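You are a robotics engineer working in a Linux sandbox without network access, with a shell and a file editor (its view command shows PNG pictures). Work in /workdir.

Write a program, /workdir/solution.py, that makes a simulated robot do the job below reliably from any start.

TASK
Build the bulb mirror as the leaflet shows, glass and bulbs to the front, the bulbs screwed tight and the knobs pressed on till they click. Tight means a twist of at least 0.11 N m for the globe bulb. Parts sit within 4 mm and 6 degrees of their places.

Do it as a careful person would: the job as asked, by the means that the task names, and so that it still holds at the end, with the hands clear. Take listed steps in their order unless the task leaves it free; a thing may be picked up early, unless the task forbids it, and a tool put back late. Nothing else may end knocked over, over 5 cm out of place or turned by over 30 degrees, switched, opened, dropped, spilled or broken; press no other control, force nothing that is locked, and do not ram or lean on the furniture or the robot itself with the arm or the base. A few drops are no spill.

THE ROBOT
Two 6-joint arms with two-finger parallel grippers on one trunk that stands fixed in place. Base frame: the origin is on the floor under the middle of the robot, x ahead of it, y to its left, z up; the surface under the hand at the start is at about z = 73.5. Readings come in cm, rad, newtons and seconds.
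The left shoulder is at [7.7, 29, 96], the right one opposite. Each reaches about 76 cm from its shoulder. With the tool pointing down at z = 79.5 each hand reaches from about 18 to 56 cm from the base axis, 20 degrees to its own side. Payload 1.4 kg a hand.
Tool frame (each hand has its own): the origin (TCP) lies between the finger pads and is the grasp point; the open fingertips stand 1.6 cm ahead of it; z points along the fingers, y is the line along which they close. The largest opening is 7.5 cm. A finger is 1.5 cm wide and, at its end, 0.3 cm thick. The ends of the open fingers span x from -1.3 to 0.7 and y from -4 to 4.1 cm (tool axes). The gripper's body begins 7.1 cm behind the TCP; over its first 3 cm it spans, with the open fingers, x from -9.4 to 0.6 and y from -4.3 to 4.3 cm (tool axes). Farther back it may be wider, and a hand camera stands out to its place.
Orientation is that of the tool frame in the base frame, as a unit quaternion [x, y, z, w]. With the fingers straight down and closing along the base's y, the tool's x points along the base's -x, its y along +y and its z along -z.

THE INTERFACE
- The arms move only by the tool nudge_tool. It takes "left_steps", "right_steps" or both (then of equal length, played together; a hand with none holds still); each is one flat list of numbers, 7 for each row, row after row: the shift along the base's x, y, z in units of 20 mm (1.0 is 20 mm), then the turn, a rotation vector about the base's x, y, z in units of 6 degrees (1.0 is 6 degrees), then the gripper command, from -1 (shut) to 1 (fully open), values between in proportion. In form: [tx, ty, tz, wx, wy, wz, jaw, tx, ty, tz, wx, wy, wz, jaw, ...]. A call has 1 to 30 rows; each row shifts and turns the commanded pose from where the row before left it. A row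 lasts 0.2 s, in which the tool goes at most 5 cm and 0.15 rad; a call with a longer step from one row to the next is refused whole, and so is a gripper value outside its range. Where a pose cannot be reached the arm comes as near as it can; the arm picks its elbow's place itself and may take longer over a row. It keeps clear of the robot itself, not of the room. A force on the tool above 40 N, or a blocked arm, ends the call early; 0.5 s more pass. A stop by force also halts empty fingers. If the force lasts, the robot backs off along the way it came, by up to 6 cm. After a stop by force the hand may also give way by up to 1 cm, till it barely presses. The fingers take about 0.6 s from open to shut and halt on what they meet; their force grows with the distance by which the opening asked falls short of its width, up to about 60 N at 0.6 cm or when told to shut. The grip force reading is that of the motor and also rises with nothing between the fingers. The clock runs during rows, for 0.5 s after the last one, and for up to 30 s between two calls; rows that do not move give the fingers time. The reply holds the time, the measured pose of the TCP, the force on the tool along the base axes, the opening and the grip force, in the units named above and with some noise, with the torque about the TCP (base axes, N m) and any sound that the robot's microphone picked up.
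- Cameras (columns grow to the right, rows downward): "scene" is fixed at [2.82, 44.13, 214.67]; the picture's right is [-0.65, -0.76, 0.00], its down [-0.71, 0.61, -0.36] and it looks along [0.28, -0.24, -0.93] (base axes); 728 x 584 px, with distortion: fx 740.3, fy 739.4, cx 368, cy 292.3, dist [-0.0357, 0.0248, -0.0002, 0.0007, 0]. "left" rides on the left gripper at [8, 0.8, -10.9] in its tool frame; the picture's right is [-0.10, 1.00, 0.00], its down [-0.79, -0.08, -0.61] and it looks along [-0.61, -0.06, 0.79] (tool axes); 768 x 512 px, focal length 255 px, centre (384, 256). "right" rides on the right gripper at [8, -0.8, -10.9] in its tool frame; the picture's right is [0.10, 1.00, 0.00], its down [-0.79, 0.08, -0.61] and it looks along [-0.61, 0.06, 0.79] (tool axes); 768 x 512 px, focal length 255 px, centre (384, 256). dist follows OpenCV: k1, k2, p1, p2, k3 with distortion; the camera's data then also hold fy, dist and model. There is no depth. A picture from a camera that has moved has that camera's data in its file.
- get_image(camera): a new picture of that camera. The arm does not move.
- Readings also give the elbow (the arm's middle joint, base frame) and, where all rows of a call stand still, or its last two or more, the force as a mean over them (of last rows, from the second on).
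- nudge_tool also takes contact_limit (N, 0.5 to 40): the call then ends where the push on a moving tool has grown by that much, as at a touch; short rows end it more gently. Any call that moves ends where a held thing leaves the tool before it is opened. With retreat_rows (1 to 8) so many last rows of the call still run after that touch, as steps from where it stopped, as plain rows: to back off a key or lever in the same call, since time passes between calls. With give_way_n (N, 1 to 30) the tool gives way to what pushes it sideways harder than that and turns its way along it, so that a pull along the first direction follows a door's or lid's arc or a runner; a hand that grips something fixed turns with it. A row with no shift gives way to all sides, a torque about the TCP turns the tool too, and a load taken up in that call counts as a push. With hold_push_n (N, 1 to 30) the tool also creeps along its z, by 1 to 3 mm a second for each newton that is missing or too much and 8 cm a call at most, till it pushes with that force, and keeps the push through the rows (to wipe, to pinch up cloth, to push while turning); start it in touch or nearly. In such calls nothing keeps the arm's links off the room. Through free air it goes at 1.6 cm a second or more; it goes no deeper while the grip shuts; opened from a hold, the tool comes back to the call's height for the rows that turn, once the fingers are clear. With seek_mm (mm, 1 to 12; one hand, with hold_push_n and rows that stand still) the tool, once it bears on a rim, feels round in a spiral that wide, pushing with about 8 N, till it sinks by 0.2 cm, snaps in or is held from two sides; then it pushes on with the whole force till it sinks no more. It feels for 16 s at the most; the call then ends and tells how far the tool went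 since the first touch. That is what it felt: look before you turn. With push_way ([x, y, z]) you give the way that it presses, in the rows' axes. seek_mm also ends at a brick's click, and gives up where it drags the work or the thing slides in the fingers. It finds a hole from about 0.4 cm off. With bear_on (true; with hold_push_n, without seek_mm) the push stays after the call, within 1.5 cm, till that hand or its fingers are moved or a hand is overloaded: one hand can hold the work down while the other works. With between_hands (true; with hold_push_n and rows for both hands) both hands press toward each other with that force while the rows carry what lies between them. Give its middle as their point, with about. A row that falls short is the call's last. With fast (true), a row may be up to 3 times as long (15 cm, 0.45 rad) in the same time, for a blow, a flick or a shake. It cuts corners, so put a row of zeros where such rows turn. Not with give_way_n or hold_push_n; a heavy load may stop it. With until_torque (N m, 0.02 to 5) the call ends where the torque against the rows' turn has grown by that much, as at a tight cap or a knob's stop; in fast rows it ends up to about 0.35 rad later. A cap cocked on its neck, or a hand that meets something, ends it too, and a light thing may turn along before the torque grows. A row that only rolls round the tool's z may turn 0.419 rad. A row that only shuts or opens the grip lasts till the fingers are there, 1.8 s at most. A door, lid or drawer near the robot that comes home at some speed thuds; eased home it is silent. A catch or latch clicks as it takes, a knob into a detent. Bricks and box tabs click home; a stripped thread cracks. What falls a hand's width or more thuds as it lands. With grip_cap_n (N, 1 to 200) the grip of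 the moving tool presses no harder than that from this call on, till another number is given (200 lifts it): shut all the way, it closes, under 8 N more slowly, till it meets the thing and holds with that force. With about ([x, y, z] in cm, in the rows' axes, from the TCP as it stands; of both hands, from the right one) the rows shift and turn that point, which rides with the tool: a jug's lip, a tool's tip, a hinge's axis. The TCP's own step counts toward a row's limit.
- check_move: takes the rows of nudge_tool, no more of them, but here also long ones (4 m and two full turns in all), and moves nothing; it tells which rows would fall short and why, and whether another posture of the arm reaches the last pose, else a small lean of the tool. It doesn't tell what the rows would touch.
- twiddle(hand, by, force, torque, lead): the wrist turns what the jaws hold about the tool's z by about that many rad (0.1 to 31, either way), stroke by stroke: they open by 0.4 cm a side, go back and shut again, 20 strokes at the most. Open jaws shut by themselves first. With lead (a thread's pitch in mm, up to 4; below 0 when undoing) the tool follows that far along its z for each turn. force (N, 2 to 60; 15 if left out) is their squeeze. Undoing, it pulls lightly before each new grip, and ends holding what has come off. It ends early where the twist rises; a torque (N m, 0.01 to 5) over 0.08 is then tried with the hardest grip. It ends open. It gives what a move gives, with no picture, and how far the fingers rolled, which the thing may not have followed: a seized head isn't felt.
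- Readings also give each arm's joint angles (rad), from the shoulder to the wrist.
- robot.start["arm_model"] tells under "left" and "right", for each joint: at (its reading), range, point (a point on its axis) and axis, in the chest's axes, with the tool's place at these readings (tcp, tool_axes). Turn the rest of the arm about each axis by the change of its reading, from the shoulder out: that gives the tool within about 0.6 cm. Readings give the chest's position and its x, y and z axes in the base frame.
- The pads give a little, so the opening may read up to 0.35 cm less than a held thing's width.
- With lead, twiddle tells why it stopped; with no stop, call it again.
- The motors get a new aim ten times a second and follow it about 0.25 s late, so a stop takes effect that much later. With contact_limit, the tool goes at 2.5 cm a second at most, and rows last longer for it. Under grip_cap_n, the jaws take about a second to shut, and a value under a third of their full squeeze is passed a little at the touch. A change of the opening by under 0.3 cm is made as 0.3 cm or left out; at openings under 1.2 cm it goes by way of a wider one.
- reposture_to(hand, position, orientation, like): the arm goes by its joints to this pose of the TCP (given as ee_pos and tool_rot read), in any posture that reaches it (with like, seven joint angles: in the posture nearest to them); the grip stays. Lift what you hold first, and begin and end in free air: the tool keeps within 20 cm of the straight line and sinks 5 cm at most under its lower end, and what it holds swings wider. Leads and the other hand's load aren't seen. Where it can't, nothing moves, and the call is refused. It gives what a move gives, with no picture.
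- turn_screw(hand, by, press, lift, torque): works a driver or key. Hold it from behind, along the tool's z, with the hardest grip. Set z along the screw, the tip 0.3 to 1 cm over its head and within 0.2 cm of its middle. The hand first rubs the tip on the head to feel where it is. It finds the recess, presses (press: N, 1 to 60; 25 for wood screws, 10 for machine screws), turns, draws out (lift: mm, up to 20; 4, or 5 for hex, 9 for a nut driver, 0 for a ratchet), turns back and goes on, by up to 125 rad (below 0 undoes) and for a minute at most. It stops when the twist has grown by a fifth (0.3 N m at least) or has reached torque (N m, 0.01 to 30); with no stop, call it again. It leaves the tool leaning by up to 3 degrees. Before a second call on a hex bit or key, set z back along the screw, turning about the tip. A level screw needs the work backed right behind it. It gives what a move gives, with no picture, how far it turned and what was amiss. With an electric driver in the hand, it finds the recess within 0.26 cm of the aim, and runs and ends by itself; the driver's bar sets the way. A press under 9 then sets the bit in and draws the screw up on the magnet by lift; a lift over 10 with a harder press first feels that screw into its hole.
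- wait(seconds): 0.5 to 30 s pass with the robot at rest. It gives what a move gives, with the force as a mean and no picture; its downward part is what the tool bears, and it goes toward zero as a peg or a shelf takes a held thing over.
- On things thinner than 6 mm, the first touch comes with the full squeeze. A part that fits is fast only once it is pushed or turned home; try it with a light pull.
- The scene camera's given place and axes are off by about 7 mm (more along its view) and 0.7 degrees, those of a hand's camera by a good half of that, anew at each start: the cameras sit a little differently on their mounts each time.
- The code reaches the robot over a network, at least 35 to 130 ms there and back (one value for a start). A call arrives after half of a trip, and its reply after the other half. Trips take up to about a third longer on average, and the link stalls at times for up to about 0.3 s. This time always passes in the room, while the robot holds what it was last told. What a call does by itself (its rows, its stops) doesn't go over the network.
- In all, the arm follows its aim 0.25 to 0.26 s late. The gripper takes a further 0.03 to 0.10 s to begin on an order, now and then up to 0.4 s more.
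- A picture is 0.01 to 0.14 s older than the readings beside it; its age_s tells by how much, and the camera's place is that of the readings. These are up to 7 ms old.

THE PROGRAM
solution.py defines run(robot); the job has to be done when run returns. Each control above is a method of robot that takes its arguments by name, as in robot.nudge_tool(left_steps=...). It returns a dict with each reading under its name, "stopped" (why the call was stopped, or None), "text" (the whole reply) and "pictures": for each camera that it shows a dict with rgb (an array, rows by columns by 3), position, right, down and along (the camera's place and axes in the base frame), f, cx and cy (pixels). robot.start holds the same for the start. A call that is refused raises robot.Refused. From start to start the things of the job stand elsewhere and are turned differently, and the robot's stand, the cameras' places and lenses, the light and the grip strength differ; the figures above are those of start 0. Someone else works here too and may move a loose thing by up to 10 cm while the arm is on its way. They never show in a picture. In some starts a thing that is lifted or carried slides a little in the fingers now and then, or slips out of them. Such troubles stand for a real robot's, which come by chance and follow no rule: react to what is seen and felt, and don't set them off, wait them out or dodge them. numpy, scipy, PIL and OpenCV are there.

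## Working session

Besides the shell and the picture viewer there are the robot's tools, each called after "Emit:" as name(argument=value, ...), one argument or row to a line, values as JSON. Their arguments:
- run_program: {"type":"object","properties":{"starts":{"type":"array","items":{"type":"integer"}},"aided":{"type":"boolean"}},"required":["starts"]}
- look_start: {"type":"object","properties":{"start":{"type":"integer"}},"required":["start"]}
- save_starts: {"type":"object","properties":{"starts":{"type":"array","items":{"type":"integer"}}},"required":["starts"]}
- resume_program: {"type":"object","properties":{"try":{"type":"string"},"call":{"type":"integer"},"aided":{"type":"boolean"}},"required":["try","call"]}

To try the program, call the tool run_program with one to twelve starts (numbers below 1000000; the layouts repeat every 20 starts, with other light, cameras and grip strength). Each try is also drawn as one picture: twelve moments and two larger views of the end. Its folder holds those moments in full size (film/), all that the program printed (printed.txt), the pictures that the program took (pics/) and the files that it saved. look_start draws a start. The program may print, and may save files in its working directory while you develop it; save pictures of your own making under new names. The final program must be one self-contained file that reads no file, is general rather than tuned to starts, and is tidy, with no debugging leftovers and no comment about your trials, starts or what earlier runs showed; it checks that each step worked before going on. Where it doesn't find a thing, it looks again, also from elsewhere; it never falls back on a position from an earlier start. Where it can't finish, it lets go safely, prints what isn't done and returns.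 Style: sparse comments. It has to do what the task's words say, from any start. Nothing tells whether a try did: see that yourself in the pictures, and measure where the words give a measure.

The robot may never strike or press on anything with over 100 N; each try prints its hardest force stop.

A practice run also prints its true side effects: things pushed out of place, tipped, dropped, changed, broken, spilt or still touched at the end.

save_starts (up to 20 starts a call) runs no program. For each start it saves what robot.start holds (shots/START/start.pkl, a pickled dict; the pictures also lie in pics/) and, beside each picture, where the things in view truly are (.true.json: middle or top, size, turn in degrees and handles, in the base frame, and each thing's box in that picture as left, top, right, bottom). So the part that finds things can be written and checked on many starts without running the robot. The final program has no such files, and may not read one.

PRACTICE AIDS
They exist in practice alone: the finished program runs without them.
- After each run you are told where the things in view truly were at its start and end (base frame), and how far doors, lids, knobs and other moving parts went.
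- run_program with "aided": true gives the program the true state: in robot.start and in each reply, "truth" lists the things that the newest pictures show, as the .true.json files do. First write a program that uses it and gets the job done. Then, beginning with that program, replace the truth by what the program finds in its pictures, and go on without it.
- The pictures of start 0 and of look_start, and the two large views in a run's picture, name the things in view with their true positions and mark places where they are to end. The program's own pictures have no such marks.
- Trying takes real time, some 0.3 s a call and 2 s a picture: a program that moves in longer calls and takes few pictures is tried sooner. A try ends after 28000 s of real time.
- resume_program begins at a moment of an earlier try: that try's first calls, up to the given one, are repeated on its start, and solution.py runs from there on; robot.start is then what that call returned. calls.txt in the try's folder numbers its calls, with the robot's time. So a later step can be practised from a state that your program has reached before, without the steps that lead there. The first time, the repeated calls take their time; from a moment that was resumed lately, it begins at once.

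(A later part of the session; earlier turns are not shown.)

```bash
cd /workdir; cat src/i_hands.py
```

```text
# ---------------------------------------------------------------- looking, picking and moving things

class Lost(Failed):
    """A thing is not where it was believed to be."""

    def __init__(self, thing, dropped=False):
        super().__init__(f'the {thing.kind} ' + ('has slipped from the fingers' if dropped else 'is not where it was'))
        self.thing, self.dropped = thing, dropped


GRIP = {'post': 55, 'rail': 55, 'pane': 55, 'bulb': 20, 'knob': 55, 'finial': 25}
RATTLE = {'bulb': (spread((0.05, 0.05, 0.1), (8, 8, 0)), PIVOT), 'pane': (spread((0.25, 0.05, 0.03), (1.8, 0, 0.3)), EYE)}


def rattled(thing, share=1.0):
    """How a part may have shifted in its holder."""
    sigma, pivot = RATTLE[thing.kind]
    return thing, share * sigma, thing.local @ pivot


def centred(local, thing):
    """A part's pose in the hand once the pads have squared it up."""
    axes = local[:3, :3]
    k = abs(axes[1]).argmax()
    if thing.kind not in SMALL:
        twist = np.cross(axes[:, k] * np.sign(axes[1, k]), Y)
    else:
        twist = np.zeros(3) if thing.kind == 'bulb' else np.cross(axes[:, 2], unit(axes[:, 2] * (1, 0, 1)))
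    local = exp6(np.r_[0, 0, 0, twist]) @ local
    return move(-Y * apply(local, centre_of(thing))[1]) @ local


class Hands(Planner):
    """Skills of the two hands."""

    def note(self, *words):
        pass

    def send(self, arm, path, **options):
        through = super().send(arm, path, **options)
        for hand in self.belief.arms:
            thing = self.held(hand)
            if thing and hand.gap < max(HANDLING[thing.kind].widths.min() - 0.7, 0.08):
                self.belief.put(thing, None, thing.pose(), spread(0.1, 1))
                raise Lost(thing, dropped=True)
        return through

    def sighted(self, view, thing, shifts=()):
        """Whether a thing shows in a picture, if need be after allowing for shifts (what, how much, about where)."""
        found = view.matches.get(thing)
        for shift in shifts:
            if found is None or found.good:
                break
            before = self.belief.P.copy()
            self.belief.loosen(*shift)
            found = self.belief.match(view, thing)
            if found and found.good and found.score > 0.5:
                self.belief.update(*found.measurement)
                view.matches.update(self.belief.observe(view))
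            else:
                self.belief.P = before
            found = view.matches.get(thing)
        return bool(found and found.good)

    def mirror_seen(self, share=0.0):
        """Whether the newest picture shows more than a share of the mirror, perhaps a little off its place."""
        shifts = [(self.base, spread((k, k, 0.02), (0.1, 0.1, 4 * k))) for k in (0.3, 1.1)]
        matches = self.view.matches
        parts = [t for t in self.mirror() if t in matches and t.kind in ('base', 'post', 'rail')]

        def agreed():
            return sum(matches[t].size * (matches[t].good - share) for t in parts) > 0

        return agreed() or any(not matches[t].good and self.sighted(self.view, t, shifts) and agreed() for t in parts)

    def spot(self, arm, thing):
        """Looks at a thing that lies on the table or is held."""
        view = self.look(arm)
        if thing is self.base:
            return self.mirror_seen(0.5)
        if isinstance(thing.parent, Arm):
            shifts = [(thing, spread((k, 0.02, k), (1, 8 * k, 1)), EYE) for k in (0.25, 0.7)]
        else:
            movers = [t for t in (thing.parent, thing) if t and not self.sighted(view, t)]
            shifts = [(t, spread((k, k, 0.03), (0.2, 0.2, 4 * k))) for k in (0.4, 1.2) for t in movers]
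            if thing.kind in RATTLE and thing.parent:
                shifts = [rattled(thing, 1.5)] + shifts
        return self.sighted(view, thing, shifts)

    def sweep_boxes(self, arm, sweep):
        load = self.held(arm)
        return np.vstack([arm.boxes(q, 1) for q in sweep] + [load.boxes(arm.pose(q) @ load.local) for q in sweep if load])

    def watch(self, arm, points, sweep=(), near=(13, 28), rate=None):
        """Brings the arm's camera to bear on points, clear of the other arm's coming poses (joint readings)."""
        boxes = np.vstack([self.obstacles(arm)] + ([self.sweep_boxes(self.other(arm), sweep)] if len(sweep) else []))
        q, seen, eye = vantages(self, arm, points, boxes, self.obstacles(arm, sight=True), near)
        if not len(q) or seen.max() == 0:
            return False
        sight = eye - points.mean(0)
        score = 3 * seen / seen.max() - norm(sight) / 12 - abs(q - arm.q).max(1) / 4 + (rate(unit(sight)) if rate else 0)
        for k in np.argsort(-score)[:3]:
            try:
                self.go(arm, q[k])
                return True
            except Blocked:
                continue
        return False

    def park(self, arm):
        """Takes an arm out to its side; where the other one has it hemmed in, that one goes first."""
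        aside = {hand: tool((27, 42 * hand.side, 104), 20 * hand.side, 15) for hand in self.belief.arms}
        try:
            self.go(arm, aside[arm])
        except Blocked:
            for hand in (self.other(arm), arm):
                self.go(hand, aside[hand])

    def make_way(self, arm, sweep):
        """Takes an idle arm out of the space that the other one is about to use."""
        if self.clearance(arm, arm.q, self.sweep_boxes(self.other(arm), sweep))[0] < 2.5 and not self.held(arm):
            self.park(arm)

    def travel(self, arm, T):
        """Moves a hand through free space, with the idle one out of its way."""
        if not joint_room(arm.solve(T)) > 1.5:
            raise Blocked(f'a place lies out of the {arm.name} arm\'s reach')
        self.make_way(self.other(arm), subdivide(arm.q, arm.solve(T), 15 * DEG)[1:])
        try:
            self.go(arm, T)
        except Blocked:
            if self.held(self.other(arm)):
                raise
            self.park(self.other(arm))
            self.go(arm, T)

    def close_in(self, arm, thing, grasp, opening):
        """Brings the open fingers round a thing, looking on the way."""
        def room():
            q = arm.solve(thing.pose() @ grasp @ move(0, 0, [0, -2]))
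            return self.clearance(arm, q, self.obstacles(arm, self.group(thing), other_arm=False)).min()

        self.grip(arm, opening)
        planned = min(room(), 0)
        self.travel(arm, thing.pose() @ grasp @ move(0, 0, -4))
        rest = arm.force
        for back in (4, 2.4):
            expected = thing.pose() @ grasp
            if not self.spot(arm, thing) and back == 4:
                raise Lost(thing)
            change = norm(difference(thing.pose() @ grasp, expected) * (1, 1, 1, 6, 6, 6))
            if change > 0.6 and room() < planned - 0.15:
                raise Failed(f'the {thing.kind} has been moved')
            if change > 0.6:
                (self.travel if change > 1.5 and back == 4 else self.step)(arm, thing.pose() @ grasp @ move(0, 0, -back))
            self.reach_in(arm, thing, thing.pose() @ grasp @ move(0, 0, -2.4 * (back == 4)), rest)
        if norm(difference(thing.pose() @ grasp, arm.pose())[:3]) > 0.15:
            self.reach_in(arm, thing, thing.pose() @ grasp, rest)

    def reach_in(self, arm, thing, T, rest):
        """A step toward a thing, taken back where the fingers come down on something."""
        self.step(arm, T)
        self.note('reach', thing.kind, arm.force - rest)
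        if self.reply['stopped'] or norm(arm.force - rest) > 10:
            arm.anchor()
            self.line(arm, arm.pose() @ move(0, 0, -3.5))
            for near in self.loose(*HANDLING):
                if norm(apply(near.pose(), centre_of(near)) - T[:3, 3]) < 12:
                    self.belief.loosen(near, spread((0.4, 0.4, 0.03), (0.2, 0.2, 3)))
            raise Lost(thing)

    def clasp(self, arm, thing, width):
        """Shuts the fingers on a part."""
        if not max(width - 0.5, 0.08) < self.grip(arm, 0, grip_cap_n=GRIP[thing.kind]) < width + 0.35:
            self.let_go(arm, max(width, arm.gap))
            raise Lost(thing)
        local = centred(inv(arm.pose()) @ thing.pose(), thing)
        self.belief.put(thing, arm, local, spread((0.12, 0.04, 0.12), (0.6, 2, 0.6)), EYE)

    def seize(self, arm, thing, index):
        how = HANDLING[thing.kind]
        grasp, width, spare = how.grasps[index], how.widths[index], SPARE[thing.kind]
        boxes = self.obstacles(arm, [thing], other_arm=False)
        cramped = self.clearance(arm, arm.solve(thing.pose() @ grasp), boxes, width + spare)[0] < 0
        self.close_in(arm, thing, grasp, width + (0.9 if cramped else spare))
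        self.note('grasp', arm, thing, thing.pose() @ grasp)
        self.clasp(arm, thing, width)

    def pick(self, arm, thing, index):
        for alike in self.loose(thing.kind) * (thing.kind in RATTLE):
            self.belief.loosen(*rattled(alike))
        self.belief.respin(thing, HANDLING[thing.kind].twins[rate_picks(self, arm, thing)[:, index].argmax()])
        holder = inv(self.bulb_tray.pose()) @ thing.pose()
        self.seize(arm, thing, index)
        thing.origin = self.bulb_tray.pose() @ holder if thing.kind in RATTLE else thing.pose()
        arm.anchor()
        self.line(arm, move(Z * LIFT) @ arm.pose(), 0.8)
        self.spot(arm, thing)

    def let_go(self, arm, width, back=3.5):
        self.grip(arm, width + 0.9)
        arm.anchor()
        self.line(arm, arm.pose() @ move(0, 0, -back), 1.0)
        self.step_clear(arm, 0.7)

    def step_clear(self, arm, berth):
        """Draws an empty hand up or back until nothing is near it or between its fingers."""
        up, back = np.array([(0, 0), (0, 1.5), (1.5, 0), (0, 3), (3, 0), (2, 2), (0, 5), (5, 0), (4, 4), (8, 2)]).T
        ends = move(up[:, None] * Z) @ arm.pose() @ move(0, 0, -back)
        q, boxes = arm.solve(ends), self.obstacles(arm)
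        free = np.minimum(self.clearance(arm, q, boxes, 0), self.clearance(arm, q, boxes))
        passing = self.clearance(arm, (q + arm.q) / 2, boxes)
        best = np.where(passing >= min(passing[0], 1) - 0.1, np.minimum(free, berth), -9).argmax()
        if free[best] > free[0] + 0.2:
            arm.anchor()
            self.line(arm, ends[best])

    def hand_over(self, arm, thing, merit):
        """The other hand fetches a part and passes it to this one; gives this hand's grasp."""
        how, giver = HANDLING[thing.kind], self.other(arm)
        i, j, meeting = self.plan_handover(thing, arm, merit, rate_picks(self, giver, thing).max(0) - how.costs)
        self.pick(giver, thing, i)
        self.travel(giver, meeting @ inv(thing.local))
        self.spot(giver, thing)
        self.seize(arm, thing, j)
        self.let_go(giver, how.widths[i], 4)
        self.spot(arm, thing)
        return j

    def put_down(self, arm, thing, pose):
        """Lowers a part until it stands, and lets go."""
        self.travel(arm, move(Z * 2.5) @ pose @ inv(thing.local))
        self.spot(arm, thing)
        self.step(arm, move(Z * 0.9) @ pose @ inv(thing.local))
        arm.brace()
        rest = arm.force[2]
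        for height in np.arange(0.5, -0.9, -0.3):
            self.step(arm, move(Z * height) @ pose @ inv(thing.local))
            if arm.force[2] - rest > 2.5:
                break
        self.relax(arm)
        self.belief.put(thing, None, move(*thing.pose()[:2, 3], pose[2, 3]) @ frame(pose[:3, :3], np.zeros(3)),
                        spread((0.4, 0.4, 0.05), (0.3, 0.3, 2)))
        self.let_go(arm, arm.gap + 0.2)

    def relay(self, arm, thing, merit=None, avoid=()):
        carries = rate_picks(self, arm, thing).max(0) - HANDLING[thing.kind].costs
        index, pose = self.plan_relay(thing, arm, carries, merit, avoid)
        self.pick(arm, thing, index)
        self.put_down(arm, thing, pose)

    def fetch(self, arm, thing, merit):
        """Gets a part into a grasp of merit; gives that grasp's index."""
        for _ in range(3):
            ease = rate_picks(self, arm, thing).max(0)
            score = merit + np.where(ease > 0, ease / 2, -20)
            if score.max() > (max(merit.max() - 0.5, -2) if thing.kind in SMALL else -2):
                break
            if thing.kind not in SMALL:
                return self.hand_over(arm, thing, merit)
            try:
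                self.relay(arm, thing, merit)
            except NoPlan:
                break
        if score.max() < -2:
            raise NoPlan(f'the {thing.kind} cannot be gripped as it has to be')
        self.pick(arm, thing, score.argmax())
        return score.argmax()

    def look_over(self, arm, thing, near=(16, 28)):
        """Takes a good look at a thing from somewhere else."""
        probes = thing.shape.probes
        points = apply(thing.pose(), probes[:: len(probes) // 20 + 1, :3])
        self.watch(arm, np.vstack([points + Z * (0.3 + probes[0, 3]), around(move(points.mean(0)), 2.5, [1.5])]),
                   near=near, rate=lambda u: u[:, 2] + 0.3 * self.belief.rng.normal(size=len(u)))
        return self.spot(arm, thing)

    def haul(self, arm, thing, way):
        """Slides what the hand grips along the table, making up for the arm's give; tells whether the grip held."""
        arm.brace()
        hold, rest, width = inv(thing.pose()) @ arm.pose(), arm.force[2], arm.gap
        for poses in np.array_split(way, len(way) // 5 + 1) + [way[-1:]] * 4:
            left = difference(way[-1], thing.pose())
            if norm(left[:2]) < 0.35 and abs(left[5]) < 1.5 * DEG or norm(arm.force) > 24:
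                break
            lift = move(Z * np.clip((arm.force[2] - rest + 1) / 25, -0.15, 0.3))
            arm.anchor()
            moved = self.trace(arm, lift @ poses @ inv(level(thing.pose())) @ arm.pose(), 1.2)
            self.note('haul', left, arm.force, arm.torque, arm.gap)
            if arm.gap < width / 2:
                return False
            thing.local = level(arm.pose() @ inv(hold))
            if not moved:
                break
        self.relax(arm)
        thing.local = level(arm.pose() @ inv(hold))
        return True

    def unsettle(self, arm, thing, shift, degrees):
        """Takes the base or a tray to be only about where the hand has slid it."""
        self.belief.put(thing, None, thing.local, spread((0, 0, 0.05), 0.2))
        self.belief.loosen(thing, spread((shift, shift, 0), (0, 0, degrees)), move(arm.pose()[:3, 3]))

    def drag(self, thing, way):
        """Slides the bare base or a tray along the table, as far along the way as one grip allows."""
        handles, width = (wall_handles(), WALL) if thing is self.base else (rim_handles(), RIM)
        arm, handle, count = self.choose_handle(thing, way, *handles, width + 1.2)
        if count < min(4, len(way)):
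            raise NoPlan(f'no hand can move the {thing.kind}')
        self.note('drag', arm.name, count, len(way))
        self.make_way(self.other(arm), arm.solve(way[:count:4] @ handle))
        self.close_in(arm, thing, handle, width + 1.3)
        if not max(width - 0.55, 0.05) < self.grip(arm, 0, grip_cap_n=55) < width + 0.45:
            self.let_go(arm, width + 0.3)
            raise Lost(thing)
        doubt = 1 if self.haul(arm, thing, way[1:count]) else 3
        self.unsettle(arm, thing, 0.5 * doubt, 4 * doubt)
        self.let_go(arm, width + 0.3, 4)
        if not self.spot(arm, thing) and not self.look_over(arm, thing, (22, 32)):
            raise Lost(thing)

    def shove(self, k, length):
        """Pushes the base, with what stands on it, low down with the shut fingertips."""
        arm, handle, count = self.rate_push(level(self.base.pose()), k, length)
        self.note('shove', arm.name, PUSH_PLACES[k][:2, 3], k % 3, count)
        self.make_way(self.other(arm), arm.solve(self.base.pose() @ PUSH_ARCS[k, :count + 1:3] @ handle))
        self.close_in(arm, self.base, handle, 0)
        way = level(self.base.pose()) @ PUSH_ARCS[k, :count + 1]
        poses, tip = way @ PUSH_PLACES[k] @ move(0.2, 0, 0) @ inv(PUSH_PLACES[k] @ STANDOFF) @ handle, (-0.3, 0, 1.6)
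        arm.brace()
        rest, force = arm.force[2], 6.5 * (way[0] @ PUSH_PLACES[k])[:3, 0]
        made = -1
        for _ in range(count // 3 + 4):
            part = poses[made + 1:made + 5]
            ramp = np.minimum(np.arange(len(part)) / 2 + 0.5, 1)[:, None]
            arm.anchor()
            moved = self.trace(arm, part, 1.0, ramp * arm.flex(force, tip), contact_limit=18)
            force = Z * 0.8 * (arm.force[2] - rest)
            made = norm((apply(poses, tip) - apply(arm.pose(), tip))[:, :2]).argmin()
            self.note('push', made, apply(arm.pose(), tip)[2] - TABLE, arm.force)
            if not moved or made == count or norm(arm.force) > 21:
                break
        self.base.local = way[made]
        self.note('guess', planar(self.base.local) * (1, 1, 3.5))
        self.unsettle(arm, self.base, 0.4 + 0.02 * made, 1.5 + 0.25 * made)
        self.relax(arm)
        aside = move(-(self.base.local @ PUSH_PLACES[k])[:3, 0]) @ arm.pose()
        self.trace(arm, np.concatenate([between(arm.pose(), aside), between(aside, aside @ move(0, 0, -3.5))]))
        self.look(arm)
        if not self.look_over(arm, self.base, (22, 32)):
            raise Lost(self.base)
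        self.note('truly', planar(self.base.local) * (1, 1, 3.5))

    def miss(self, thing, goal):
        """How far a held part's leading points lie beside their way home, and how far above home."""
        keys = HANDLING[thing.kind].keys
        offsets = apply(inv(goal) @ thing.pose(), keys) - keys
        return norm(offsets[:, :2]).max(), offsets[:, 2].mean()

    def carry_to(self, arm, thing, T, **options):
        tip = apply(thing.local, HANDLING[thing.kind].keys.mean(0))
        return self.step(arm, T @ inv(thing.local), tip, 0.25 if thing.kind in ('pane', 'rail') else 0.6, **options)

    def press(self, arm, thing, goal, viewer):
        """Feeds a part home, wriggling it where it catches."""
        stroke, axis = HANDLING[thing.kind].stroke, goal[:3, 2]
        rest, wriggles, self.sounds = arm.force, 0, []
        arm.brace()
        for _ in range(40):
            height = self.miss(thing, goal)[1]
            stride = 0.35 if height > stroke - 0.9 else np.clip(height - 0.5, 0.3, 2.5)
            moved = self.carry_to(arm, thing, goal @ move(0, 0, height - stride))
            left, push = self.miss(thing, goal)[1], min(arm.force @ axis + 1, (arm.force - rest) @ axis)
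            self.note('press', arm, thing, goal, push)
            if self.heard('snap', 'click') or not moved or left < -1.0:
                return
            if push > 4.5 or push > 1.2 and height - left < 0.3 * stride:
                if thing.kind == 'knob' and left < 0.6:
                    return self.bear_down(arm, thing, axis, rest, 31)
                self.wriggle(arm, thing, goal)
                self.note('wriggled', arm, thing, goal)
                wriggles += 1
                if left < 0.3 or wriggles > 4:
                    return
                if thing.kind == 'pane':
                    self.belief.loosen(thing, spread((0.1, 0.01, 0.1), (0.2, 2, 0.2)), EYE)
                    for eye in dict.fromkeys((arm, viewer)):
                        self.spot(eye, thing)

    def wriggle(self, arm, thing, goal):
        """Bears straight on a part, where it stands highest, and stirs its leading points one after the other."""
        keys = apply(thing.local, HANDLING[thing.kind].keys)
        middle, heights = keys.mean(0), apply(inv(goal) @ arm.pose(), keys)[:, 2]
        bearing = arm.flex(-5 * goal[:3, 2], middle + (keys[heights.argmax()] - middle) * min(np.ptp(heights), 0.6))
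        stirs = [arm.flex((goal @ rz(60 * k))[:3, 0] * min(0.5 + 0.4 * k, 3, 30 / norm(keys[0])),
                          0.3 * middle + 0.7 * keys[k // 7 % len(keys)]) for k in range(14)]
        arm.anchor()
        upright = arm.solve(goal @ move(0, 0, self.miss(thing, goal)[1]) @ inv(thing.local))
        self.send(arm, upright + arm.strain() + bearing + np.vstack([np.zeros((2, 6)), stirs, np.zeros((2, 6))]))
        arm.anchor()
        self.follow(arm, subdivide(arm.q, arm.q + 0.8 * arm.strain())[1:], 1.0)
        arm.brace()

    def bear_down(self, arm, thing, axis, rest, limit):
        """Builds up a straight push on a part until it clicks."""
        start = thing.pose()[:3, 3]
        for _ in range(12):
            force = arm.force - rest
            change = 0.7 * (force - axis * (force @ axis)) - axis * 6
            arm.anchor()
            moved = self.follow(arm, subdivide(arm.q, arm.q + arm.flex(change, thing.local[:3, 3]))[1:], 0.7, rest=2)
            self.note('bear', (thing.pose()[:3, 3] - start).round(2), arm.force - rest)
            if self.heard('snap', 'click') or not moved or (arm.force - rest) @ axis > limit:
                break
```

```bash
cd /workdir; cat src/j_fit.py
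```

```text
# ---------------------------------------------------------------- fitting parts

ROCKING = 1.3


def stroke_of(ease):
    """The turn of a bulb at which its strokes begin and their span in degrees, off the joints' limits if possible."""
    for least, enough in ((1.45, 9), (1.2, 7), (0, 0)):
        length, end = longest_run(ease > least)
        if length >= enough:
            return end - max(length - 11, 0) // 2, 15 * min(length - 1, 10)


class Fitter(Hands):
    """Puts held parts into their seats."""

    def jostle(self, tipped=0.0):
        """Allows for the mirror having shifted a little under the hand, and for its frame rocking by some degrees."""
        parts, lean = [t for t in self.mirror() if t is not self.base], spread(0, (tipped, 0, 0))
        self.belief.loosen(self.base, spread((0.08, 0.08, 0), (0, 0, 0.4)))
        self.belief.loosen(self.base, lean / 4, self.base.local @ move(0, 6, 0))
        self.belief.loosen_together([t for t in parts if t.kind != 'knob'], lean, move(0, POCKET_Y, 2))
        for thing in parts:
            self.belief.loosen(thing, spread((0.02, 0.02, 0.01), 0.1))

    def orient(self, arm, seat, thing):
        """Picks the best of the alike ways for a held part to sit; gives the degrees that a bulb can then be turned."""
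        ease = self.rate_seat(arm, seat, grasp=inv(thing.local))[:, 0]
        if ease.max() < 0:
            ease = self.rate_seat(arm, seat)[:, norm((seat.how.grasps - inv(thing.local)).reshape(-1, 16)).argmin()]
        start, span = stroke_of(ease) if thing.kind == 'bulb' else (ease.argmax(), 0)
        if ease.max() < 0 or thing.kind == 'bulb' and span < 45:
            raise NoPlan(f'the {thing.kind} cannot be fitted as it is held')
        self.belief.respin(thing, inv(seat.how.twins[start]))
        return span

    def cap_seen(self, bulb):
        """Whether the newest picture shows the neck and cap of a bulb where they are believed to be."""
        found = self.belief.match(self.view, bulb, -1.7)
        self.note('cap', found and round(found.score, 2), found and round(found.surprise, 1), bulb.local[:3, 2] / DEG)
        return bool(found and found.score > 0.38 and found.surprise < 3)

    def show(self, arm, bulb):
        """Rolls a bulb before the other hand's camera, to see how it leans in the fingers."""
        viewer, rng, count = self.other(arm), self.belief.rng, 700
        poses = tool(rng.uniform((26, -10, 92), (42, 14, 108), (count, 3)), -arm.side * rng.uniform(10, 70, count),
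                     rng.uniform(20, 80, count), rng.uniform(-180, 180, count))
        q = arm.solve(poses[:, None] @ bulb.local @ rz([-55, 0, 55]) @ inv(bulb.local))
        q = q[joint_room(q).min(1) > 10]
        free = self.clearance(arm, q, self.obstacles(arm, other_arm=False), load=(bulb, bulb.local))
        q = q[free.reshape(-1, 3).min(1) > 3.5]
        for rolls in q[np.argsort(abs(q[:, 0] - arm.q).max(1) + rng.normal(0, 0.15, len(q)))[:4]]:
            self.travel(arm, arm.pose(rolls[0]))
            T = bulb.pose()
            if not self.watch(viewer, around(T, 2, (-5, -2.5)), rolls, (11, 17), lambda u: -4 * abs(u @ T[:3, 2] + 0.15)):
                continue
            self.belief.loosen(bulb, spread(0.06, (8, 8, 8)), EYE)
            shown = []
            for roll in rolls:
                if shown:
                    self.go(arm, roll)
                shown.append(self.spot(viewer, bulb) and self.cap_seen(bulb))
            if shown[-1] and sum(shown) > 1:
                return
        raise Failed('the cap of a bulb cannot be seen')

    def line_up(self, arm, seat, thing):
        """Holds a part just clear of its seat and squares it up in the pictures of both hands; gives the onlooker."""
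        how, viewer = seat.how, self.other(arm)
        host = seat.hosts[0].thing if seat.hosts else self.base
        slipped = spread((0.06, 0.01, 0.06), (0.2, 1, 0.2))

        def at(height):
            return self.seat_pose(seat) @ move(0, 0, how.stroke + height)

        self.travel(arm, at(2.0) @ inv(thing.local))
        self.belief.loosen(thing, slipped, EYE)
        self.spot(arm, thing)
        seen = self.mirror_seen()
        sweep = arm.solve(at(np.linspace(-how.stroke, 2, 4)) @ inv(thing.local))
        sweep = [*sweep, arm.solve(at(-how.stroke) @ inv(thing.local) @ move(0, 0, -4))]
        if thing.kind == 'bulb':
            sweep += list(arm.solve(at(0) @ rz(-np.arange(30, 151, 30)) @ inv(thing.local)))
        sweep = [q for q in sweep if joint_room(q) > 0]
        keys = how.keys if thing.kind in ('pane', 'rail') else how.keys.mean(0)[None]
        self.carry_to(arm, thing, at(1.2))
        for key in keys[np.argsort(-norm(apply(at(0), keys) - viewer.shoulder[:3, 3]))]:
            R = at(0)[:3, :3]
            doubt = R.T @ self.belief.doubt(thing, host, apply(at(0), key)) @ R
            weak = R[:, :2] @ np.linalg.eigh(doubt[:2, :2])[1][:, 1]
            slope = 0.5 if thing.kind in ('post', 'pane') else 0.15
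            points = around(at(0) @ move(key), 1.5 if thing.kind == 'bulb' else 2.2, (0.2, 1.6))
            watching = self.watch(viewer, points, sweep, rate=lambda u: -2.5 * abs(u @ R[:, 2] - slope) - 1.5 * abs(u @ weak))
            if watching:
                self.spot(viewer, thing)
                seen = self.mirror_seen() or seen
            self.note('seen', arm, thing, self.seat_pose(seat))
        if not seen:
            raise Lost(self.base)
        if not watching:
            self.make_way(viewer, sweep)
            self.travel(arm, at(2.0) @ inv(thing.local))
        self.carry_to(arm, thing, at(0.7))
        self.look(arm)
        if watching:
            self.spot(viewer, thing)
        for _ in range(4):
            self.carry_to(arm, thing, at(0.3))
            self.note('near', arm, thing, self.seat_pose(seat))
            if self.miss(thing, self.seat_pose(seat))[0] < (0.13 if thing.kind in SMALL else 0.1):
                break
        return viewer if watching else arm

    def swing(self, arm, hub, degrees, feed=0.0, **options):
        """Turns the hand about a hub's z, following the thread; gives the degrees made."""
        arm.anchor()
        before, a = arm.pose(), np.linspace(0, degrees, int(abs(degrees) / 2) + 2)[1:]
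        advance = move(0, 0, a / 360 * PITCH - feed * np.minimum(abs(a) / 15, 1))
        self.trace(arm, hub @ rz(a) @ advance @ inv(hub) @ before, **options)
        return abs(difference(arm.pose(), before)[3:] @ hub[:3, 2]) / DEG

    def hub(self, seat, bulb):
        return frame(self.seat_pose(seat)[:3, :3], bulb.pose()[:3, 3])

    def set_back(self, seat):
        """How far the play of the posts in the base has let a socket go back."""
        return np.mean([post.thing.local[1, 2] for post in self.seats[:2]]) * (seat.local[2, 3] - 1.5)

    def look_again(self, arm, viewer):
        self.jostle(ROCKING)
        for eye in dict.fromkeys((arm, viewer)):
            self.look(eye)

    def plumb(self, arm, seat):
        """Stands the frame upright by the bulb in the hand."""
        shift, base = self.set_back(seat) - 0.07, self.base.pose()
        if abs(shift) > 0.2:
            undo = move(0, POCKET_Y, 1.5) @ rx(shift / (seat.local[2, 3] - 1.5) / DEG) @ move(0, -POCKET_Y, -1.5)
            goal, rest = move(-base[:3, 1] * shift) @ arm.pose(), arm.force
            for _ in range(4):
                self.step(arm, goal)
                left = np.sign(shift) * (arm.pose() - goal)[:3, 3] @ base[:3, 1]
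                self.note('plumb', round(shift, 2), round(left, 2), round((arm.force - rest) @ base[:3, 1], 1))
                if left < 0.12 or abs((arm.force - rest) @ base[:3, 1]) > 6:
                    break
            for thing in self.mirror():
                if thing.kind not in ('base', 'knob'):
                    thing.local = undo @ thing.local

    def feed(self, arm, bulb, goal, floor):
        """Moves a bulb into its socket until it resists; gives the heights and pushes on the way."""
        rest, felt = arm.force, []
        arm.brace()
        for _ in range(12):
            height = self.miss(bulb, goal)[1]
            moved = self.carry_to(arm, bulb, goal @ move(0, 0, max(height - 0.35, floor - 0.1)))
            felt.append((self.miss(bulb, goal)[1], (arm.force - rest) @ goal[:3, 2]))
            self.note('press', arm, bulb, goal, felt[-1][1])
            if not moved or felt[-1][0] < floor or felt[-1][1] > 2.8:
                break
        return felt

    def start_thread(self, arm, seat, bulb, viewer, span):
        """Feeds a bulb up to the thread and gives it a first stroke; gives its degrees and whether all went well."""
        start, goal, rest = TURNS * PITCH, self.seat_pose(seat), arm.force
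        floor = start - 0.5 + min(self.set_back(seat), 0)
        felt = self.feed(arm, bulb, goal, floor)
        if felt[-1][0] > start + 0.22 or sum(height > start + 0.22 and push > 2.2 for height, push in felt) > 1:
            self.relax(arm)
            return 0, False
        hub, angle = self.hub(seat, bulb), 0
        for degrees in (25, span - 25):
            slack = (arm.force - rest) @ hub[:3, 2] < 2.5 and self.miss(bulb, goal)[1] > floor + 0.25
            angle += self.swing(arm, hub, -degrees, 0.25 * slack, speed=2.5, until_torque=0.3)
            self.note('first', arm, bulb, goal, angle, slack)
            if self.reply['stopped']:
                break
        if angle < 40:
            return angle, False
        arm.anchor()
        self.line(arm, move(hub[:3, 2] * np.clip(arm.force @ hub[:3, 2] / 12, 0, 0.35)) @ arm.pose())
        self.belief.loosen(bulb, spread((0.08, 0.02, 0.08), (2.5, 2.5, 0)), bulb.local)
        self.look_again(arm, viewer)
        self.note('started', arm, bulb, self.seat_pose(seat))
        aside, height = self.miss(bulb, self.seat_pose(seat))
        return angle, aside < 0.6 and height < start + 0.1

    def unscrew(self, arm, seat, bulb, degrees):
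        """Turns a bulb back and tells whether it then comes out under a light pull."""
        hub = self.hub(seat, bulb)
        self.swing(arm, hub, degrees + 10, speed=2.5)
        arm.anchor()
        start = arm.pose()
        self.line(arm, move(hub[:3, 2] * 1.4) @ start, 0.5, rest=2)
        self.note('pulled', arm.force @ hub[:3, :3])
        if arm.force @ hub[:3, 2] > -4.5:
            return True
        self.line(arm, start, 0.5)
        self.swing(arm, hub, -degrees - 10, speed=2.5, until_torque=0.3)
        return False

    def has_caught(self, arm, seat, bulb, viewer):
        """Whether a bulb that has just been let go stays straight."""
        self.jostle(ROCKING)
        self.belief.loosen(bulb, spread((0, 0, 0.15), (5, 5, 0)), bulb.local @ PIVOT)
        seen = [self.sighted(self.look(eye), bulb) for eye in dict.fromkeys((arm, viewer))]
        sag = norm(apply(inv(self.seat_pose(seat)), bulb.pose()[:3, 3])[:2])
        self.note('released', arm, bulb, self.seat_pose(seat), sag * 10)
        return any(seen) and sag < 0.3

    def screw_in(self, arm, seat, bulb, viewer, span):
        """Starts a bulb in its thread and tightens it; gives False, holding it, if it never caught."""
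        angle, started = self.start_thread(arm, seat, bulb, viewer, span)
        if not started and (not angle or self.unscrew(arm, seat, bulb, angle)):
            return False
        self.plumb(arm, seat)
        grasp, seat.turned = frame(inv(bulb.local)[:3, :3], np.zeros(3)), angle
        for sure in (False, True):
            self.fix(seat, bulb, (TURNS - angle / 360) * PITCH)
            self.grip(arm, 2 * BULB_RADIUS + 1.0)
            if sure or self.has_caught(arm, seat, bulb, viewer):
                break
            self.step(arm, frame(arm.pose()[:3, :3], bulb.pose()[:3, 3]))
            self.clasp(arm, bulb, 2 * BULB_RADIUS)
            seat.thing = None
            if self.unscrew(arm, seat, bulb, angle):
                return False
        self.tighten(arm, seat, viewer, grasp, span)
        return True

    def swing_back(self, arm, seat, grasp, careful):
        """Rolls the open fingers back round a bulb, up to a stroke's start; gives the degrees that they fall short."""
        bulb, hub = seat.thing, self.hub(seat, seat.thing)
        now = heading((inv(hub) @ arm.pose() @ inv(grasp))[:3, 0])
        angles = np.linspace(now, 0, int(abs(now) / 2) + 3)[1:]
        free = joint_room(arm.solve(hub @ rz(angles) @ grasp)) > 1.5
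        angles = angles[free.argmax():][:max(leading(free[free.argmax():]), 1)]
        arm.anchor()
        self.trace(arm, hub @ rz(angles) @ grasp, 3.6)
        if careful or norm(arm.force) > 4:
            self.sighted(self.look(arm), bulb, [(bulb, spread(0.15, 0.2))])
        goal = self.hub(seat, bulb) @ rz(angles[-1]) @ grasp
        if norm(difference(goal, arm.pose())[:3]) > 0.17:
            self.step(arm, goal)
        return -angles[-1]

    def tighten(self, arm, seat, viewer, grasp, span):
        """Turns a bulb, from open fingers, until its twist has stopped several strokes running."""
        bulb, stops = seat.thing, 0
        for stroke in range(26):
            reach = span - self.swing_back(arm, seat, grasp, stroke < 2)
            if reach < 25:
                raise NoPlan('the hand has no room to turn a bulb')
            squeeze = GRIP['bulb'] + (12 if seat.turned > 270 * TURNS else 0)
            if abs(self.grip(arm, 0, grip_cap_n=squeeze) - 2 * BULB_RADIUS) > 0.6:
                raise Lost(bulb)
            hub, feed = self.hub(seat, bulb), 0.2 * (stroke == 0 or seat.turned > 420 * TURNS)
            angle = self.swing(arm, hub, -reach, feed, speed=1.5 if stops else 3.2, until_torque=0.2 + 0.04 * stops)
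            self.note('stroke', stroke, round(angle), round(seat.turned + angle), not self.reply['stopped'], arm.force @ hub[:3, :3], arm.gap)
            bulb.local = bulb.local @ move(0, 0, -min(angle, max(360 * TURNS - seat.turned, 0)) / 360 * PITCH)
            seat.turned += angle
            stops = 0 if not self.reply['stopped'] else stops + 1 if angle < 45 else 1
            if stops >= (2 if seat.turned > 320 * TURNS else 4):
                self.look_again(arm, viewer)
                return self.plumb(arm, seat)
            self.grip(arm, 2 * BULB_RADIUS + 1.0)
        self.flaws.append('a bulb does not get tight')

    def resume(self, seat):
        """Takes hold of a bulb again that was left part of the way in, and tightens it."""
        options = [(arm, grasp, *stroke_of(ease)) for arm in self.free_arms()
                   for grasp, ease in zip(seat.how.grasps, self.rate_seat(arm, seat).T)]
        arm, grasp, start, span = max(options, key=lambda option: option[3] - 90 * abs(option[1][0, 2]))
        if span < 45:
            return False
        bulb, grasp = seat.thing, seat.how.twins[start] @ grasp
        self.close_in(arm, bulb, inv(bulb.pose()) @ self.hub(seat, bulb) @ grasp, 2 * BULB_RADIUS + 1.2)
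        self.tighten(arm, seat, arm, grasp, span)
        self.leave(arm, seat, arm)
        return True

    def fix(self, seat, thing, height=0.0):
        home = inv(self.base.pose()) @ self.seat_pose(seat) @ move(0, 0, height)
        self.belief.put(thing, self.base, home, spread((0.04, 0.04, 0.15), (0.6, 0.6, 0.5)), home)
        seat.thing = thing

    def insert(self, arm, seat, thing, viewer, span):
        """Slides or screws a lined-up part home; tells whether it got there."""
        if thing.kind == 'bulb':
            return self.screw_in(arm, seat, thing, viewer, span)
        self.press(arm, thing, self.seat_pose(seat), viewer)
        self.relax(arm)
        if thing.kind == 'knob':
            home = self.heard('snap', 'click')
        else:
            self.belief.loosen(thing, spread((0.15, 0.02, 0.15), (0.6, 2, 0.6)), EYE)
            self.jostle()
            self.spot(viewer, thing)
            home = self.miss(thing, self.seat_pose(seat))[1] < 0.4
        self.note('pressed', arm, thing, self.seat_pose(seat))
        if home:
            self.fix(seat, thing)
        return home

    def withdraw(self, arm, seat, thing):
        goal = self.seat_pose(seat)
        arm.anchor()
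        self.line(arm, move(goal[:3, 2] * (seat.how.stroke + 2 - self.miss(thing, goal)[1])) @ arm.pose(), 0.8)
        self.belief.loosen(thing, spread((0.1, 0.02, 0.1), (1, 3, 1)), EYE)
        self.jostle(ROCKING * (thing.kind == 'bulb'))
        self.spot(arm, thing)

    def fit(self, arm, seat, thing):
        """Puts a held part into its seat."""
        for _ in range(4):
            if thing.kind == 'bulb':
                self.show(arm, thing)
            span = self.orient(arm, seat, thing)
            viewer = self.line_up(arm, seat, thing)
            self.note('lined up')
            if self.insert(arm, seat, thing, viewer, span):
                break
            self.withdraw(arm, seat, thing)
        else:
            raise Failed(f'the {thing.kind} does not go in')
        self.leave(arm, seat, viewer)

    def leave(self, arm, seat, viewer):
        """Lets go of a fitted part and sees that it stays."""
        thing, seat.done = seat.thing, True
        self.let_go(arm, arm.gap + 0.1 + 0.2 * (thing.kind == 'bulb'))
        self.jostle(ROCKING * (thing.kind == 'bulb'))
        if not any(self.in_seat(self.look(eye), seat) for eye in dict.fromkeys((arm, viewer))):
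            raise Lost(thing)
        self.note('left', arm, thing, self.base.pose() @ seat.local, 10 * self.set_back(seat) if thing.kind == 'bulb' else 0)

    def in_seat(self, view, seat):
        thing = seat.thing
        seen = self.sighted(view, thing, [(thing, spread((0.1, 0.1, 0.5), 1), thing.local)])
        aside, height = min(self.miss(thing, T) for T in (self.seat_pose(seat), self.base.pose() @ seat.local))
        return seen and aside < 0.45 and height < (0.9 if thing.kind == 'bulb' else 0.45)
```

```bash
cd /workdir; cat src/k_build.py src/l_run.py; cat dev/common.py dev/mk.sh dev/planall.sh
```

```text
# ---------------------------------------------------------------- the job

OVERVIEWS = [(29, 36, 103, 5, 12, 0), (30, 12, 102, -25, 12, 0), (34, 24, 103, -10, 24, 0), (38, 14, 98, -25, 6, -45),
             (33, 46, 98, 20, 5, -30), (26, 28, 99, 0, 5, 0), (36, 40, 102, 10, 24, 20)]


class Builder(Fitter):
    """Works through the leaflet."""

    def __init__(self, robot):
        super().__init__(robot)
        self.served, self.bumps = [], 0

    def overview(self):
        """Finds the trays and the base from high above."""
        large = [self.bulb_tray, self.base, self.frame_tray]
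        self.hazards = [fixed_box((17, -100, 0), (150, 100, TABLE + 17.5)), fixed_box((55, -100, 0), (150, 100, 140))]
        for arm in self.belief.arms:
            self.look_at_fingers(View(arm, self.robot.start['pictures'][arm.name]['rgb']))
            self.park(arm)
        for k, (x, y, z, yaw, pitch, roll) in enumerate(OVERVIEWS):
            for arm in self.belief.arms:
                with suppress(Blocked):
                    self.travel(arm, tool((x, y * arm.side + 4, z), yaw * arm.side, pitch, roll * arm.side))
                view = self.picture(arm)
                self.look_at_fingers(view)
                self.belief.observe(view)
                for thing in large:
                    if not thing.known and self.find(view, thing) and thing is self.bulb_tray:
                        self.unpack(view)
                self.note('overview', view)
            self.belief.soften(0.15)
            if k and all(thing.known for thing in large):
                self.hazards = []
                return
        raise Failed(f'the {next(thing.kind for thing in large if not thing.known)} is nowhere to be seen')

    def unpack(self, view):
        """The bulbs and the pane come in holders on their tray."""
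        if norm(self.frame_tray.pose()[:3, 3] - self.bulb_tray.pose()[:3, 3]) < 24:
            self.frame_tray.known = False
        self.belief.put(self.belief.add('pane'), self.bulb_tray, PANE_SLOT, spread((0.25, 0.1, 0.05), (0.7, 0.2, 0.3)))
        for nest in NESTS:
            bulb = self.belief.add('bulb')
            self.belief.put(bulb, self.bulb_tray, nest, spread(0.08, (1.5, 1.5, 0)), nest @ PIVOT)
        self.belief.observe(view, self.group(self.bulb_tray))

    def survey(self):
        """Finds all parts. The arms keep to the strip of table that the trays take up."""
        self.overview()
        (x, right, _), left = self.bulb_tray.pose()[:3, 3], self.frame_tray.pose()[1, 3]
        self.front_edge, self.middle = x - 17, (left + right) / 2
        self.area = np.array([(x - 18, right - 24), (x + 20, left + 22)])
        self.room = np.array([TABLE_BOX, fixed_box((0, -100, 0), (30, 100, 30), move(x + 20.5, 0, TABLE) @ ry(30)),
                              fixed_box((x + 28, -100, 105), (150, 100, 140))])
        for tray, kinds, spot in ((self.frame_tray, ('rail', 'post', 'post'), (0, 0, 0)),
                                  (self.frame_tray, ('finial', 'finial'), (6, -10, 0)),
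                                  (self.bulb_tray, ('knob', 'knob'), (0, -9, 0))):
            wanted = [self.belief.add(kind) for kind in kinds]
            for thing in wanted:
                thing.origin = tray.pose() @ move(spot)
            self.seek(wanted, wanted[0].origin[:3, 3], 30, looks=18)
        for arm in self.belief.arms:
            self.look_over(arm, self.base, (22, 32))

    def seek(self, wanted, near, radius, height=6, looks=12):
        """Searches the table for things, outward from a place and from ever new viewpoints."""
        cells = np.stack(grid(*[np.arange(a + 2, b, 3) for a, b in self.area.T], [TABLE + 3.5]), 1)
        reach = 8 if wanted[0].kind in SMALL else 13 if wanted[0].kind in HANDLING else 20
        likely = np.exp(-norm(cells[:, :2] - near[:2]) / 10)
        need = likely.copy()
        self.hazards = [fixed_box((-radius, -radius, 0), (radius, radius, height), move(*near[:2], TABLE))]
        try:
            for k in range(looks):
                target = cells[need.argmax()] if reach < 15 else near + self.belief.rng.normal(0, (3, 3, 0))
                arm = min(self.free_arms(), key=lambda a: norm(a.shoulder[:3, 3] - target) + self.belief.rng.normal(0, 4))
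                self.watch(arm, cells[norm(cells - target) < reach], near=(14 + reach, 22 + reach), rate=lambda u: 2 * u[:, 2])
                view = self.look(arm)
                uv, depth = project(arm.camera(), cells)
                need[(sample(view.mask, uv) == 0) & (depth > 0) & (depth < 35)] *= 0.3
                if all(thing.known or self.find(self.view, thing) and self.confirm(arm, thing) for thing in wanted):
                    return True
                need[norm(cells - target) < 5] *= 0.5
                need += 0.05 * likely * (k % 3 == 2)
            return False
        finally:
            self.hazards = []

    def confirm(self, arm, thing):
        """Finds a small part once more from close above, where it can't be mistaken."""
        if thing.kind not in SMALL:
            return True
        place, thing.known = thing.pose()[:3, 3], False
        self.watch(arm, around(move(place), 2.5, [1.5]), near=(15, 23), rate=lambda u: 4 * u[:, 2])
        return self.find(self.look(arm), thing, place)

    def back_off(self):
        """Opens the empty hands and draws them out of tight places."""
        for arm in self.free_arms():
            if arm.jaw < -0.9:
                self.grip(arm, arm.gap + 1.2)
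            self.step_clear(arm, 2)

    def refind(self, thing, looks):
        """Looks for a thing where it was, then all round that place."""
        place, tall = apply(thing.pose(), centre_of(thing)), thing is self.base and self.seats[0].done
        arms = sorted(self.free_arms(), key=lambda arm: norm(arm.shoulder[:3, 3] - place))
        near = (16, 28) if thing.kind in HANDLING else (26, 36)
        if thing.known and any(self.look_over(arms[k % len(arms)], thing, near) for k in range(looks)):
            return True
        thing.known, thing.fallen = False, thing.kind in HANDLING
        if thing.kind in PATTERNS and self.seek([thing], place, *(22, 25) if tall else (14, 6 + 2 * thing.fallen)):
            return True
        if thing.kind not in HANDLING:
            thing.known, self.hazards = True, [fixed_box((-22, -22, 0), (22, 22, 25), move(*place[:2], TABLE))]
            raise Hopeless(f'the {thing.kind} cannot be found')
        return False

    def recover(self, thing, dropped):
        """Finds a thing again that was moved or has fallen."""
        seat = next((seat for seat in self.seats if seat.thing is thing), None)
        if dropped:
            thing.known = thing.kind in RATTLE and norm((thing.pose() - thing.origin)[:2, 3]) < 3
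        if dropped and thing.known:
            self.belief.put(thing, self.bulb_tray, inv(self.bulb_tray.pose()) @ thing.origin, spread((0.3, 0.1, 0.1), 0.5))
            self.belief.loosen(*rattled(thing))
        self.back_off()
        if isinstance(thing.parent, Thing):
            self.refind(thing.parent, 1)
        found = self.refind(thing, 1 + bool(seat) + (thing.kind not in PATTERNS))
        if seat and not (found and thing.parent is self.base and self.in_seat(self.view, seat)):
            seat.done, seat.thing = False, None
            if found and thing.parent:
                self.belief.put(thing, None, thing.pose(), spread(0.1, 1))
        if not found:
            raise Failed(f'the {thing.kind} cannot be found')

    def move_tray(self, tray, goal):
        """Slides a tray straight along its length, with all that lies on it."""
        self.homes.setdefault(tray, tray.pose())
        for _ in range(2):
            start = level(tray.pose())
            shift = apply(inv(start), goal[:3, 3])[1]
            if abs(shift) > 1.0:
                self.load_trays()
                self.drag(tray, start @ move(0, np.linspace(0, shift, int(abs(shift) / 0.6) + 2), 0))

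    def restore(self, tray):
        self.persist(lambda: self.move_tray(tray, self.homes[tray]), lambda: self.offset(tray) < 2.8, 3)

    def clear_way(self, way, needed):
        """Moves the small parts that the base would run into, or hem in where they are needed."""
        swept = [self.base.boxes(T) for T in way] + [padded(self.mirror_boxes(way[-1], self.seats[:4]), 1.5)]
        for thing in self.loose('knob', 'finial'):
            hit = room_for(thing.pose(), thing.shape.probes, np.vstack(swept[:-1])) < 0.8
            later = max(rate_picks(self, arm, thing, None, self.mirror(), swept[-1:]).max() for arm in self.belief.arms)
            if hit or later < 0 and thing.kind in needed:
                for arm in sorted(self.free_arms(), key=lambda a: (HANDLING[thing.kind].costs - rate_picks(self, a, thing)).min()):
                    try:
                        self.relay(arm, thing, avoid=swept)
                        break
                    except NoPlan:
                        continue
                else:
                    if hit:
                        raise NoPlan(f'a {thing.kind} lies in the way of the base')

    def relocate(self, seat):
        """Moves the base to where the hands can work on it; a bare base that falls short gets a new plan."""
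        for _ in range(3):
            way, served = self.choose_stand([s for s in self.seats[self.seats.index(seat):] if not s.done])
            self.note('stand', way[-1][:2, 3], heading(way[-1][:3, 1]), len(served))
            if len(way) > 1:
                self.clear_way(way, {seat.kind for seat in served})
                self.slide_base(way[-1])
            self.served = served
            if self.seats[0].done or norm(planar(inv(self.base.pose()) @ way[-1])) < 2:
                return

    def slide_base(self, goal):
        for slack in (0.4, 1.3, 1.5, 2.0, 2.6, 2.6):
            if self.seats[0].done:
                push = self.plan_push(goal)
                if push is None:
                    return
                self.shove(*push)
            elif norm(planar(inv(self.base.pose()) @ goal)) > slack:
                rest = self.drag_way(goal, [])
                if rest is None or not self.can_move(rest):
                    return
                self.drag(self.base, rest)

    def fill(self, seat):
        """Does one step of the leaflet, from whatever state the last attempt has left."""
        for arm in self.belief.arms:
            if self.held(arm):
                try:
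                    return self.fit(arm, seat, self.held(arm))
                except NoPlan:
                    self.put_back(arm)
        if seat.thing:
            return self.resume(seat) or self.relocate(seat)
        if not self.loose(seat.kind):
            thing = next((t for t in self.belief.things if t.kind == seat.kind and not t.known), None)
            if thing is None or thing.kind not in PATTERNS or not self.seek([thing], thing.origin[:3, 3], 14):
                raise Missing(f'a {seat.kind} is missing')
        self.load_trays()
        choice = self.choose_part(seat) if seat in self.served else None
        for _ in range(2):
            if choice is None:
                self.relocate(seat)
                choice = self.choose_part(seat)
        if choice is None:
            raise NoPlan(f'no hand can fit the {seat.kind}')
        thing, arm, merit = choice
        seat.tried.append((thing, arm))
        self.note('seat', self.seats.index(seat), seat.kind, arm.name)
        if pull := self.tray_pull(thing, arm, merit):
            self.move_tray(thing.parent, thing.parent.pose() @ move(0, -pull, 0))
        self.fetch(arm, thing, merit)
        self.note('fetched')
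        self.fit(arm, seat, thing)

    def put_back(self, arm):
        """Lays a held part down where it came from, or on a free spot."""
        thing, rng = self.held(arm), self.belief.rng
        how, poses = HANDLING[thing.kind], [thing.origin]
        if thing.kind not in ('pane', 'bulb'):
            spots = np.c_[rng.uniform(self.area[0] + 4, self.area[1] - 4, (300, 2)), np.zeros(300)]
            spots[:, 2] = self.floor_at(spots)
            poses += list(move(spots) @ rz(rng.uniform(0, 360, 300)) @ PATTERNS[thing.kind][0].rests[0])
        boxes = self.obstacles(arm, other_arm=False)
        free = room_for(move(Z * 0.5) @ np.array(poses), thing.shape.probes, boxes) > 0.3
        poses = (np.array(poses)[free | (np.arange(len(poses)) == 0)][:, None] @ how.twins).reshape(-1, 4, 4)
        T = poses @ inv(thing.local)
        ease = comfort(self, arm, stack(T, move(Z * 2.5) @ T, T @ move(0, 0, -3.5)), boxes, arm.gap + 1.2)
        for pose in poses[ease > 0][:5]:
            with suppress(Blocked):
                return self.put_down(arm, thing, pose)
        raise NoPlan(f'there is no place to put the {thing.kind} down')

    def persist(self, task, done, tries=7):
        """Repeats a task, dealing with what went wrong, until it is done."""
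        trouble = None
        for left in range(tries, -1, -1):
            try:
                if isinstance(trouble, Lost):
                    self.recover(trouble.thing, trouble.dropped)
                elif trouble:
                    self.back_off()
                if left and not done():
                    task()
                if done():
                    return True
                trouble = None
            except Missing as error:
                self.note('trouble', error)
                return False
            except Bumped as error:
                trouble, self.bumps = Lost(self.base), self.bumps + 1
                self.note('trouble', error)
                if self.bumps > 2:
                    raise Hopeless('the arms keep meeting things') from error
            except Failed as error:
                trouble = error
                self.note('trouble', error)
        return done()

    def inspect(self):
        """Looks the finished mirror over; raises Lost for a part that isn't in its place."""
        unseen = [seat for seat in self.seats if seat.done]
        for k in range(6):
            if k > 1 and not unseen:
                return
            arm = self.belief.arms[k % 2]
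            points = [apply(self.seat_pose(s), Z * (1 if s.kind in SMALL else 2)) for s in unseen or self.seats]
            front = -self.base.pose()[:3, 1]
            self.watch(arm, np.array(points) + 2.5 * front, near=(22, 32), rate=lambda u: u @ front)
            view = self.look(arm)
            unseen = [seat for seat in unseen if not self.in_seat(view, seat)]
        if unseen:
            raise Lost(unseen[0].thing)

    def upright(self):
        return abs(self.set_back(self.seats[-1])) < 0.33

    def straighten(self):
        """Stands the finished frame upright where it leans in the play of its posts."""
        if not any(self.resume(seat) for seat in self.seats[:-3:-1]):
            raise NoPlan('no hand can stand the frame upright')

    def build(self):
        self.survey()
        self.note('surveyed')
        self.assemble()

    def assemble(self):
        for _ in range(2):
            for seat in self.seats:
                if not self.persist(lambda: self.fill(seat), lambda: seat.done) and seat.kind not in SMALL:
                    return
                if seat.kind in ('pane', 'rail'):
                    self.restore(self.bulb_tray if seat.kind == 'pane' else self.frame_tray)
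                self.note('done')
            self.persist(self.inspect, lambda: False, 1)
            if all(seat.done for seat in self.seats):
                if not self.persist(self.straighten, self.upright, 2):
                    self.flaws.append('the frame leans')
                return

    def stand_down(self):
        """Puts down what is held and takes the hands clear."""
        for arm in self.belief.arms:
            self.persist(lambda: self.put_back(arm), lambda: not self.held(arm), 2)
        for tray in self.trays:
            self.restore(tray)
        for arm in self.free_arms():
            try:
                self.park(arm)
            except Failed:
                self.back_off()


def run(robot):
    builder = Builder(robot)
    for stage in (builder.build, builder.stand_down):
        try:
            stage()
        except (Failed, Hopeless, robot.Refused) as trouble:
            print(f'Stopped: {trouble}.')
    undone = [f'a {seat.kind} is not fitted' for seat in builder.seats if not seat.done] + builder.flaws
    print('Not done: ' + '; '.join(undone) + '.' if undone else 'The mirror is built.')

class Dev(Builder):
    def look(s,arm,things=None):
        v=super().look(arm,things); snap(s,v)
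        print('  look',s.robot.calls,arm.name[0],brief(v.matches))
        return v
    def find(s,v,t,*a):
        ok=super().find(v,t,*a)
        if ok: print('  found',t.kind,t.pose()[:3,3],heading(t.pose()[:3,0]).round(),'again' if a else '')
        return ok
    def note(s,tag,*w):
        if tag in('lined up','fetched','done','surveyed'): return checkpoint(s,tag)
        if tag=='overview': return snap(s,w[0])
        if tag=='trouble':
            s.troubles=getattr(s,'troubles',0)+1
            if s.troubles>getattr(s,'most',9): raise Hopeless('dev: too many troubles')
            import traceback; return print('TROUBLE',s.robot.calls,repr(w[0]),' < '.join(f.name for f in traceback.extract_tb(w[0].__traceback__)[:0:-1]))
        if len(w)<3 or not isinstance(w[1],Thing): return print(tag.upper() if tag in('seat','stand') else tag,*w)
        arm,thing,goal=w[:3]
        if tag=='grasp': d=log6(inv(goal)@arm.pose()); return print(tag,thing.kind,s.robot.calls,d[:3],d[3:]/DEG)
        d=log6(inv(goal)@thing.pose()); key=HANDLING[thing.kind].keys[0]; R=goal[:3,:3]
        sd=np.sqrt(np.diag(R.T@s.belief.doubt(thing,s.base,apply(thing.pose(),key))@R))
        print(tag,s.robot.calls,'d',d[:3],(d[3:]/DEG).round(1),'sd',(sd*10).round(1),'F',arm.force@R,'gap',arm.gap,*['%.1f'%v for v in w[3:]])
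def guarded(f):
    def run(robot):
        try: f(robot)
        except Exception:
            import traceback; print(traceback.format_exc()[-900:])
    return run
#!/bin/bash
cd /workdir; cat src/[a-x]_*.py dev/aid.py dev/dbg.py dev/common.py dev/$1.py > solution.py; python -c "import ast;ast.parse(open('solution.py').read())"
cd /workdir; o=${1:-0}; (timeout 560 python dev/plan0.py $(seq $o $((o+${2:-20}/2-1))) > /tmp/a.txt 2>&1 &  timeout 560 python dev/plan0.py $(seq $((o+${2:-20}/2)) $((o+${2:-20}-1))) > /tmp/b.txt 2>&1; wait); cat /tmp/a.txt /tmp/b.txt > /tmp/c.txt; grep -c OK /tmp/c.txt; grep "FAIL\|TROUBLE\|Error" /tmp/c.txt | cut -c1-330 | head -8
```

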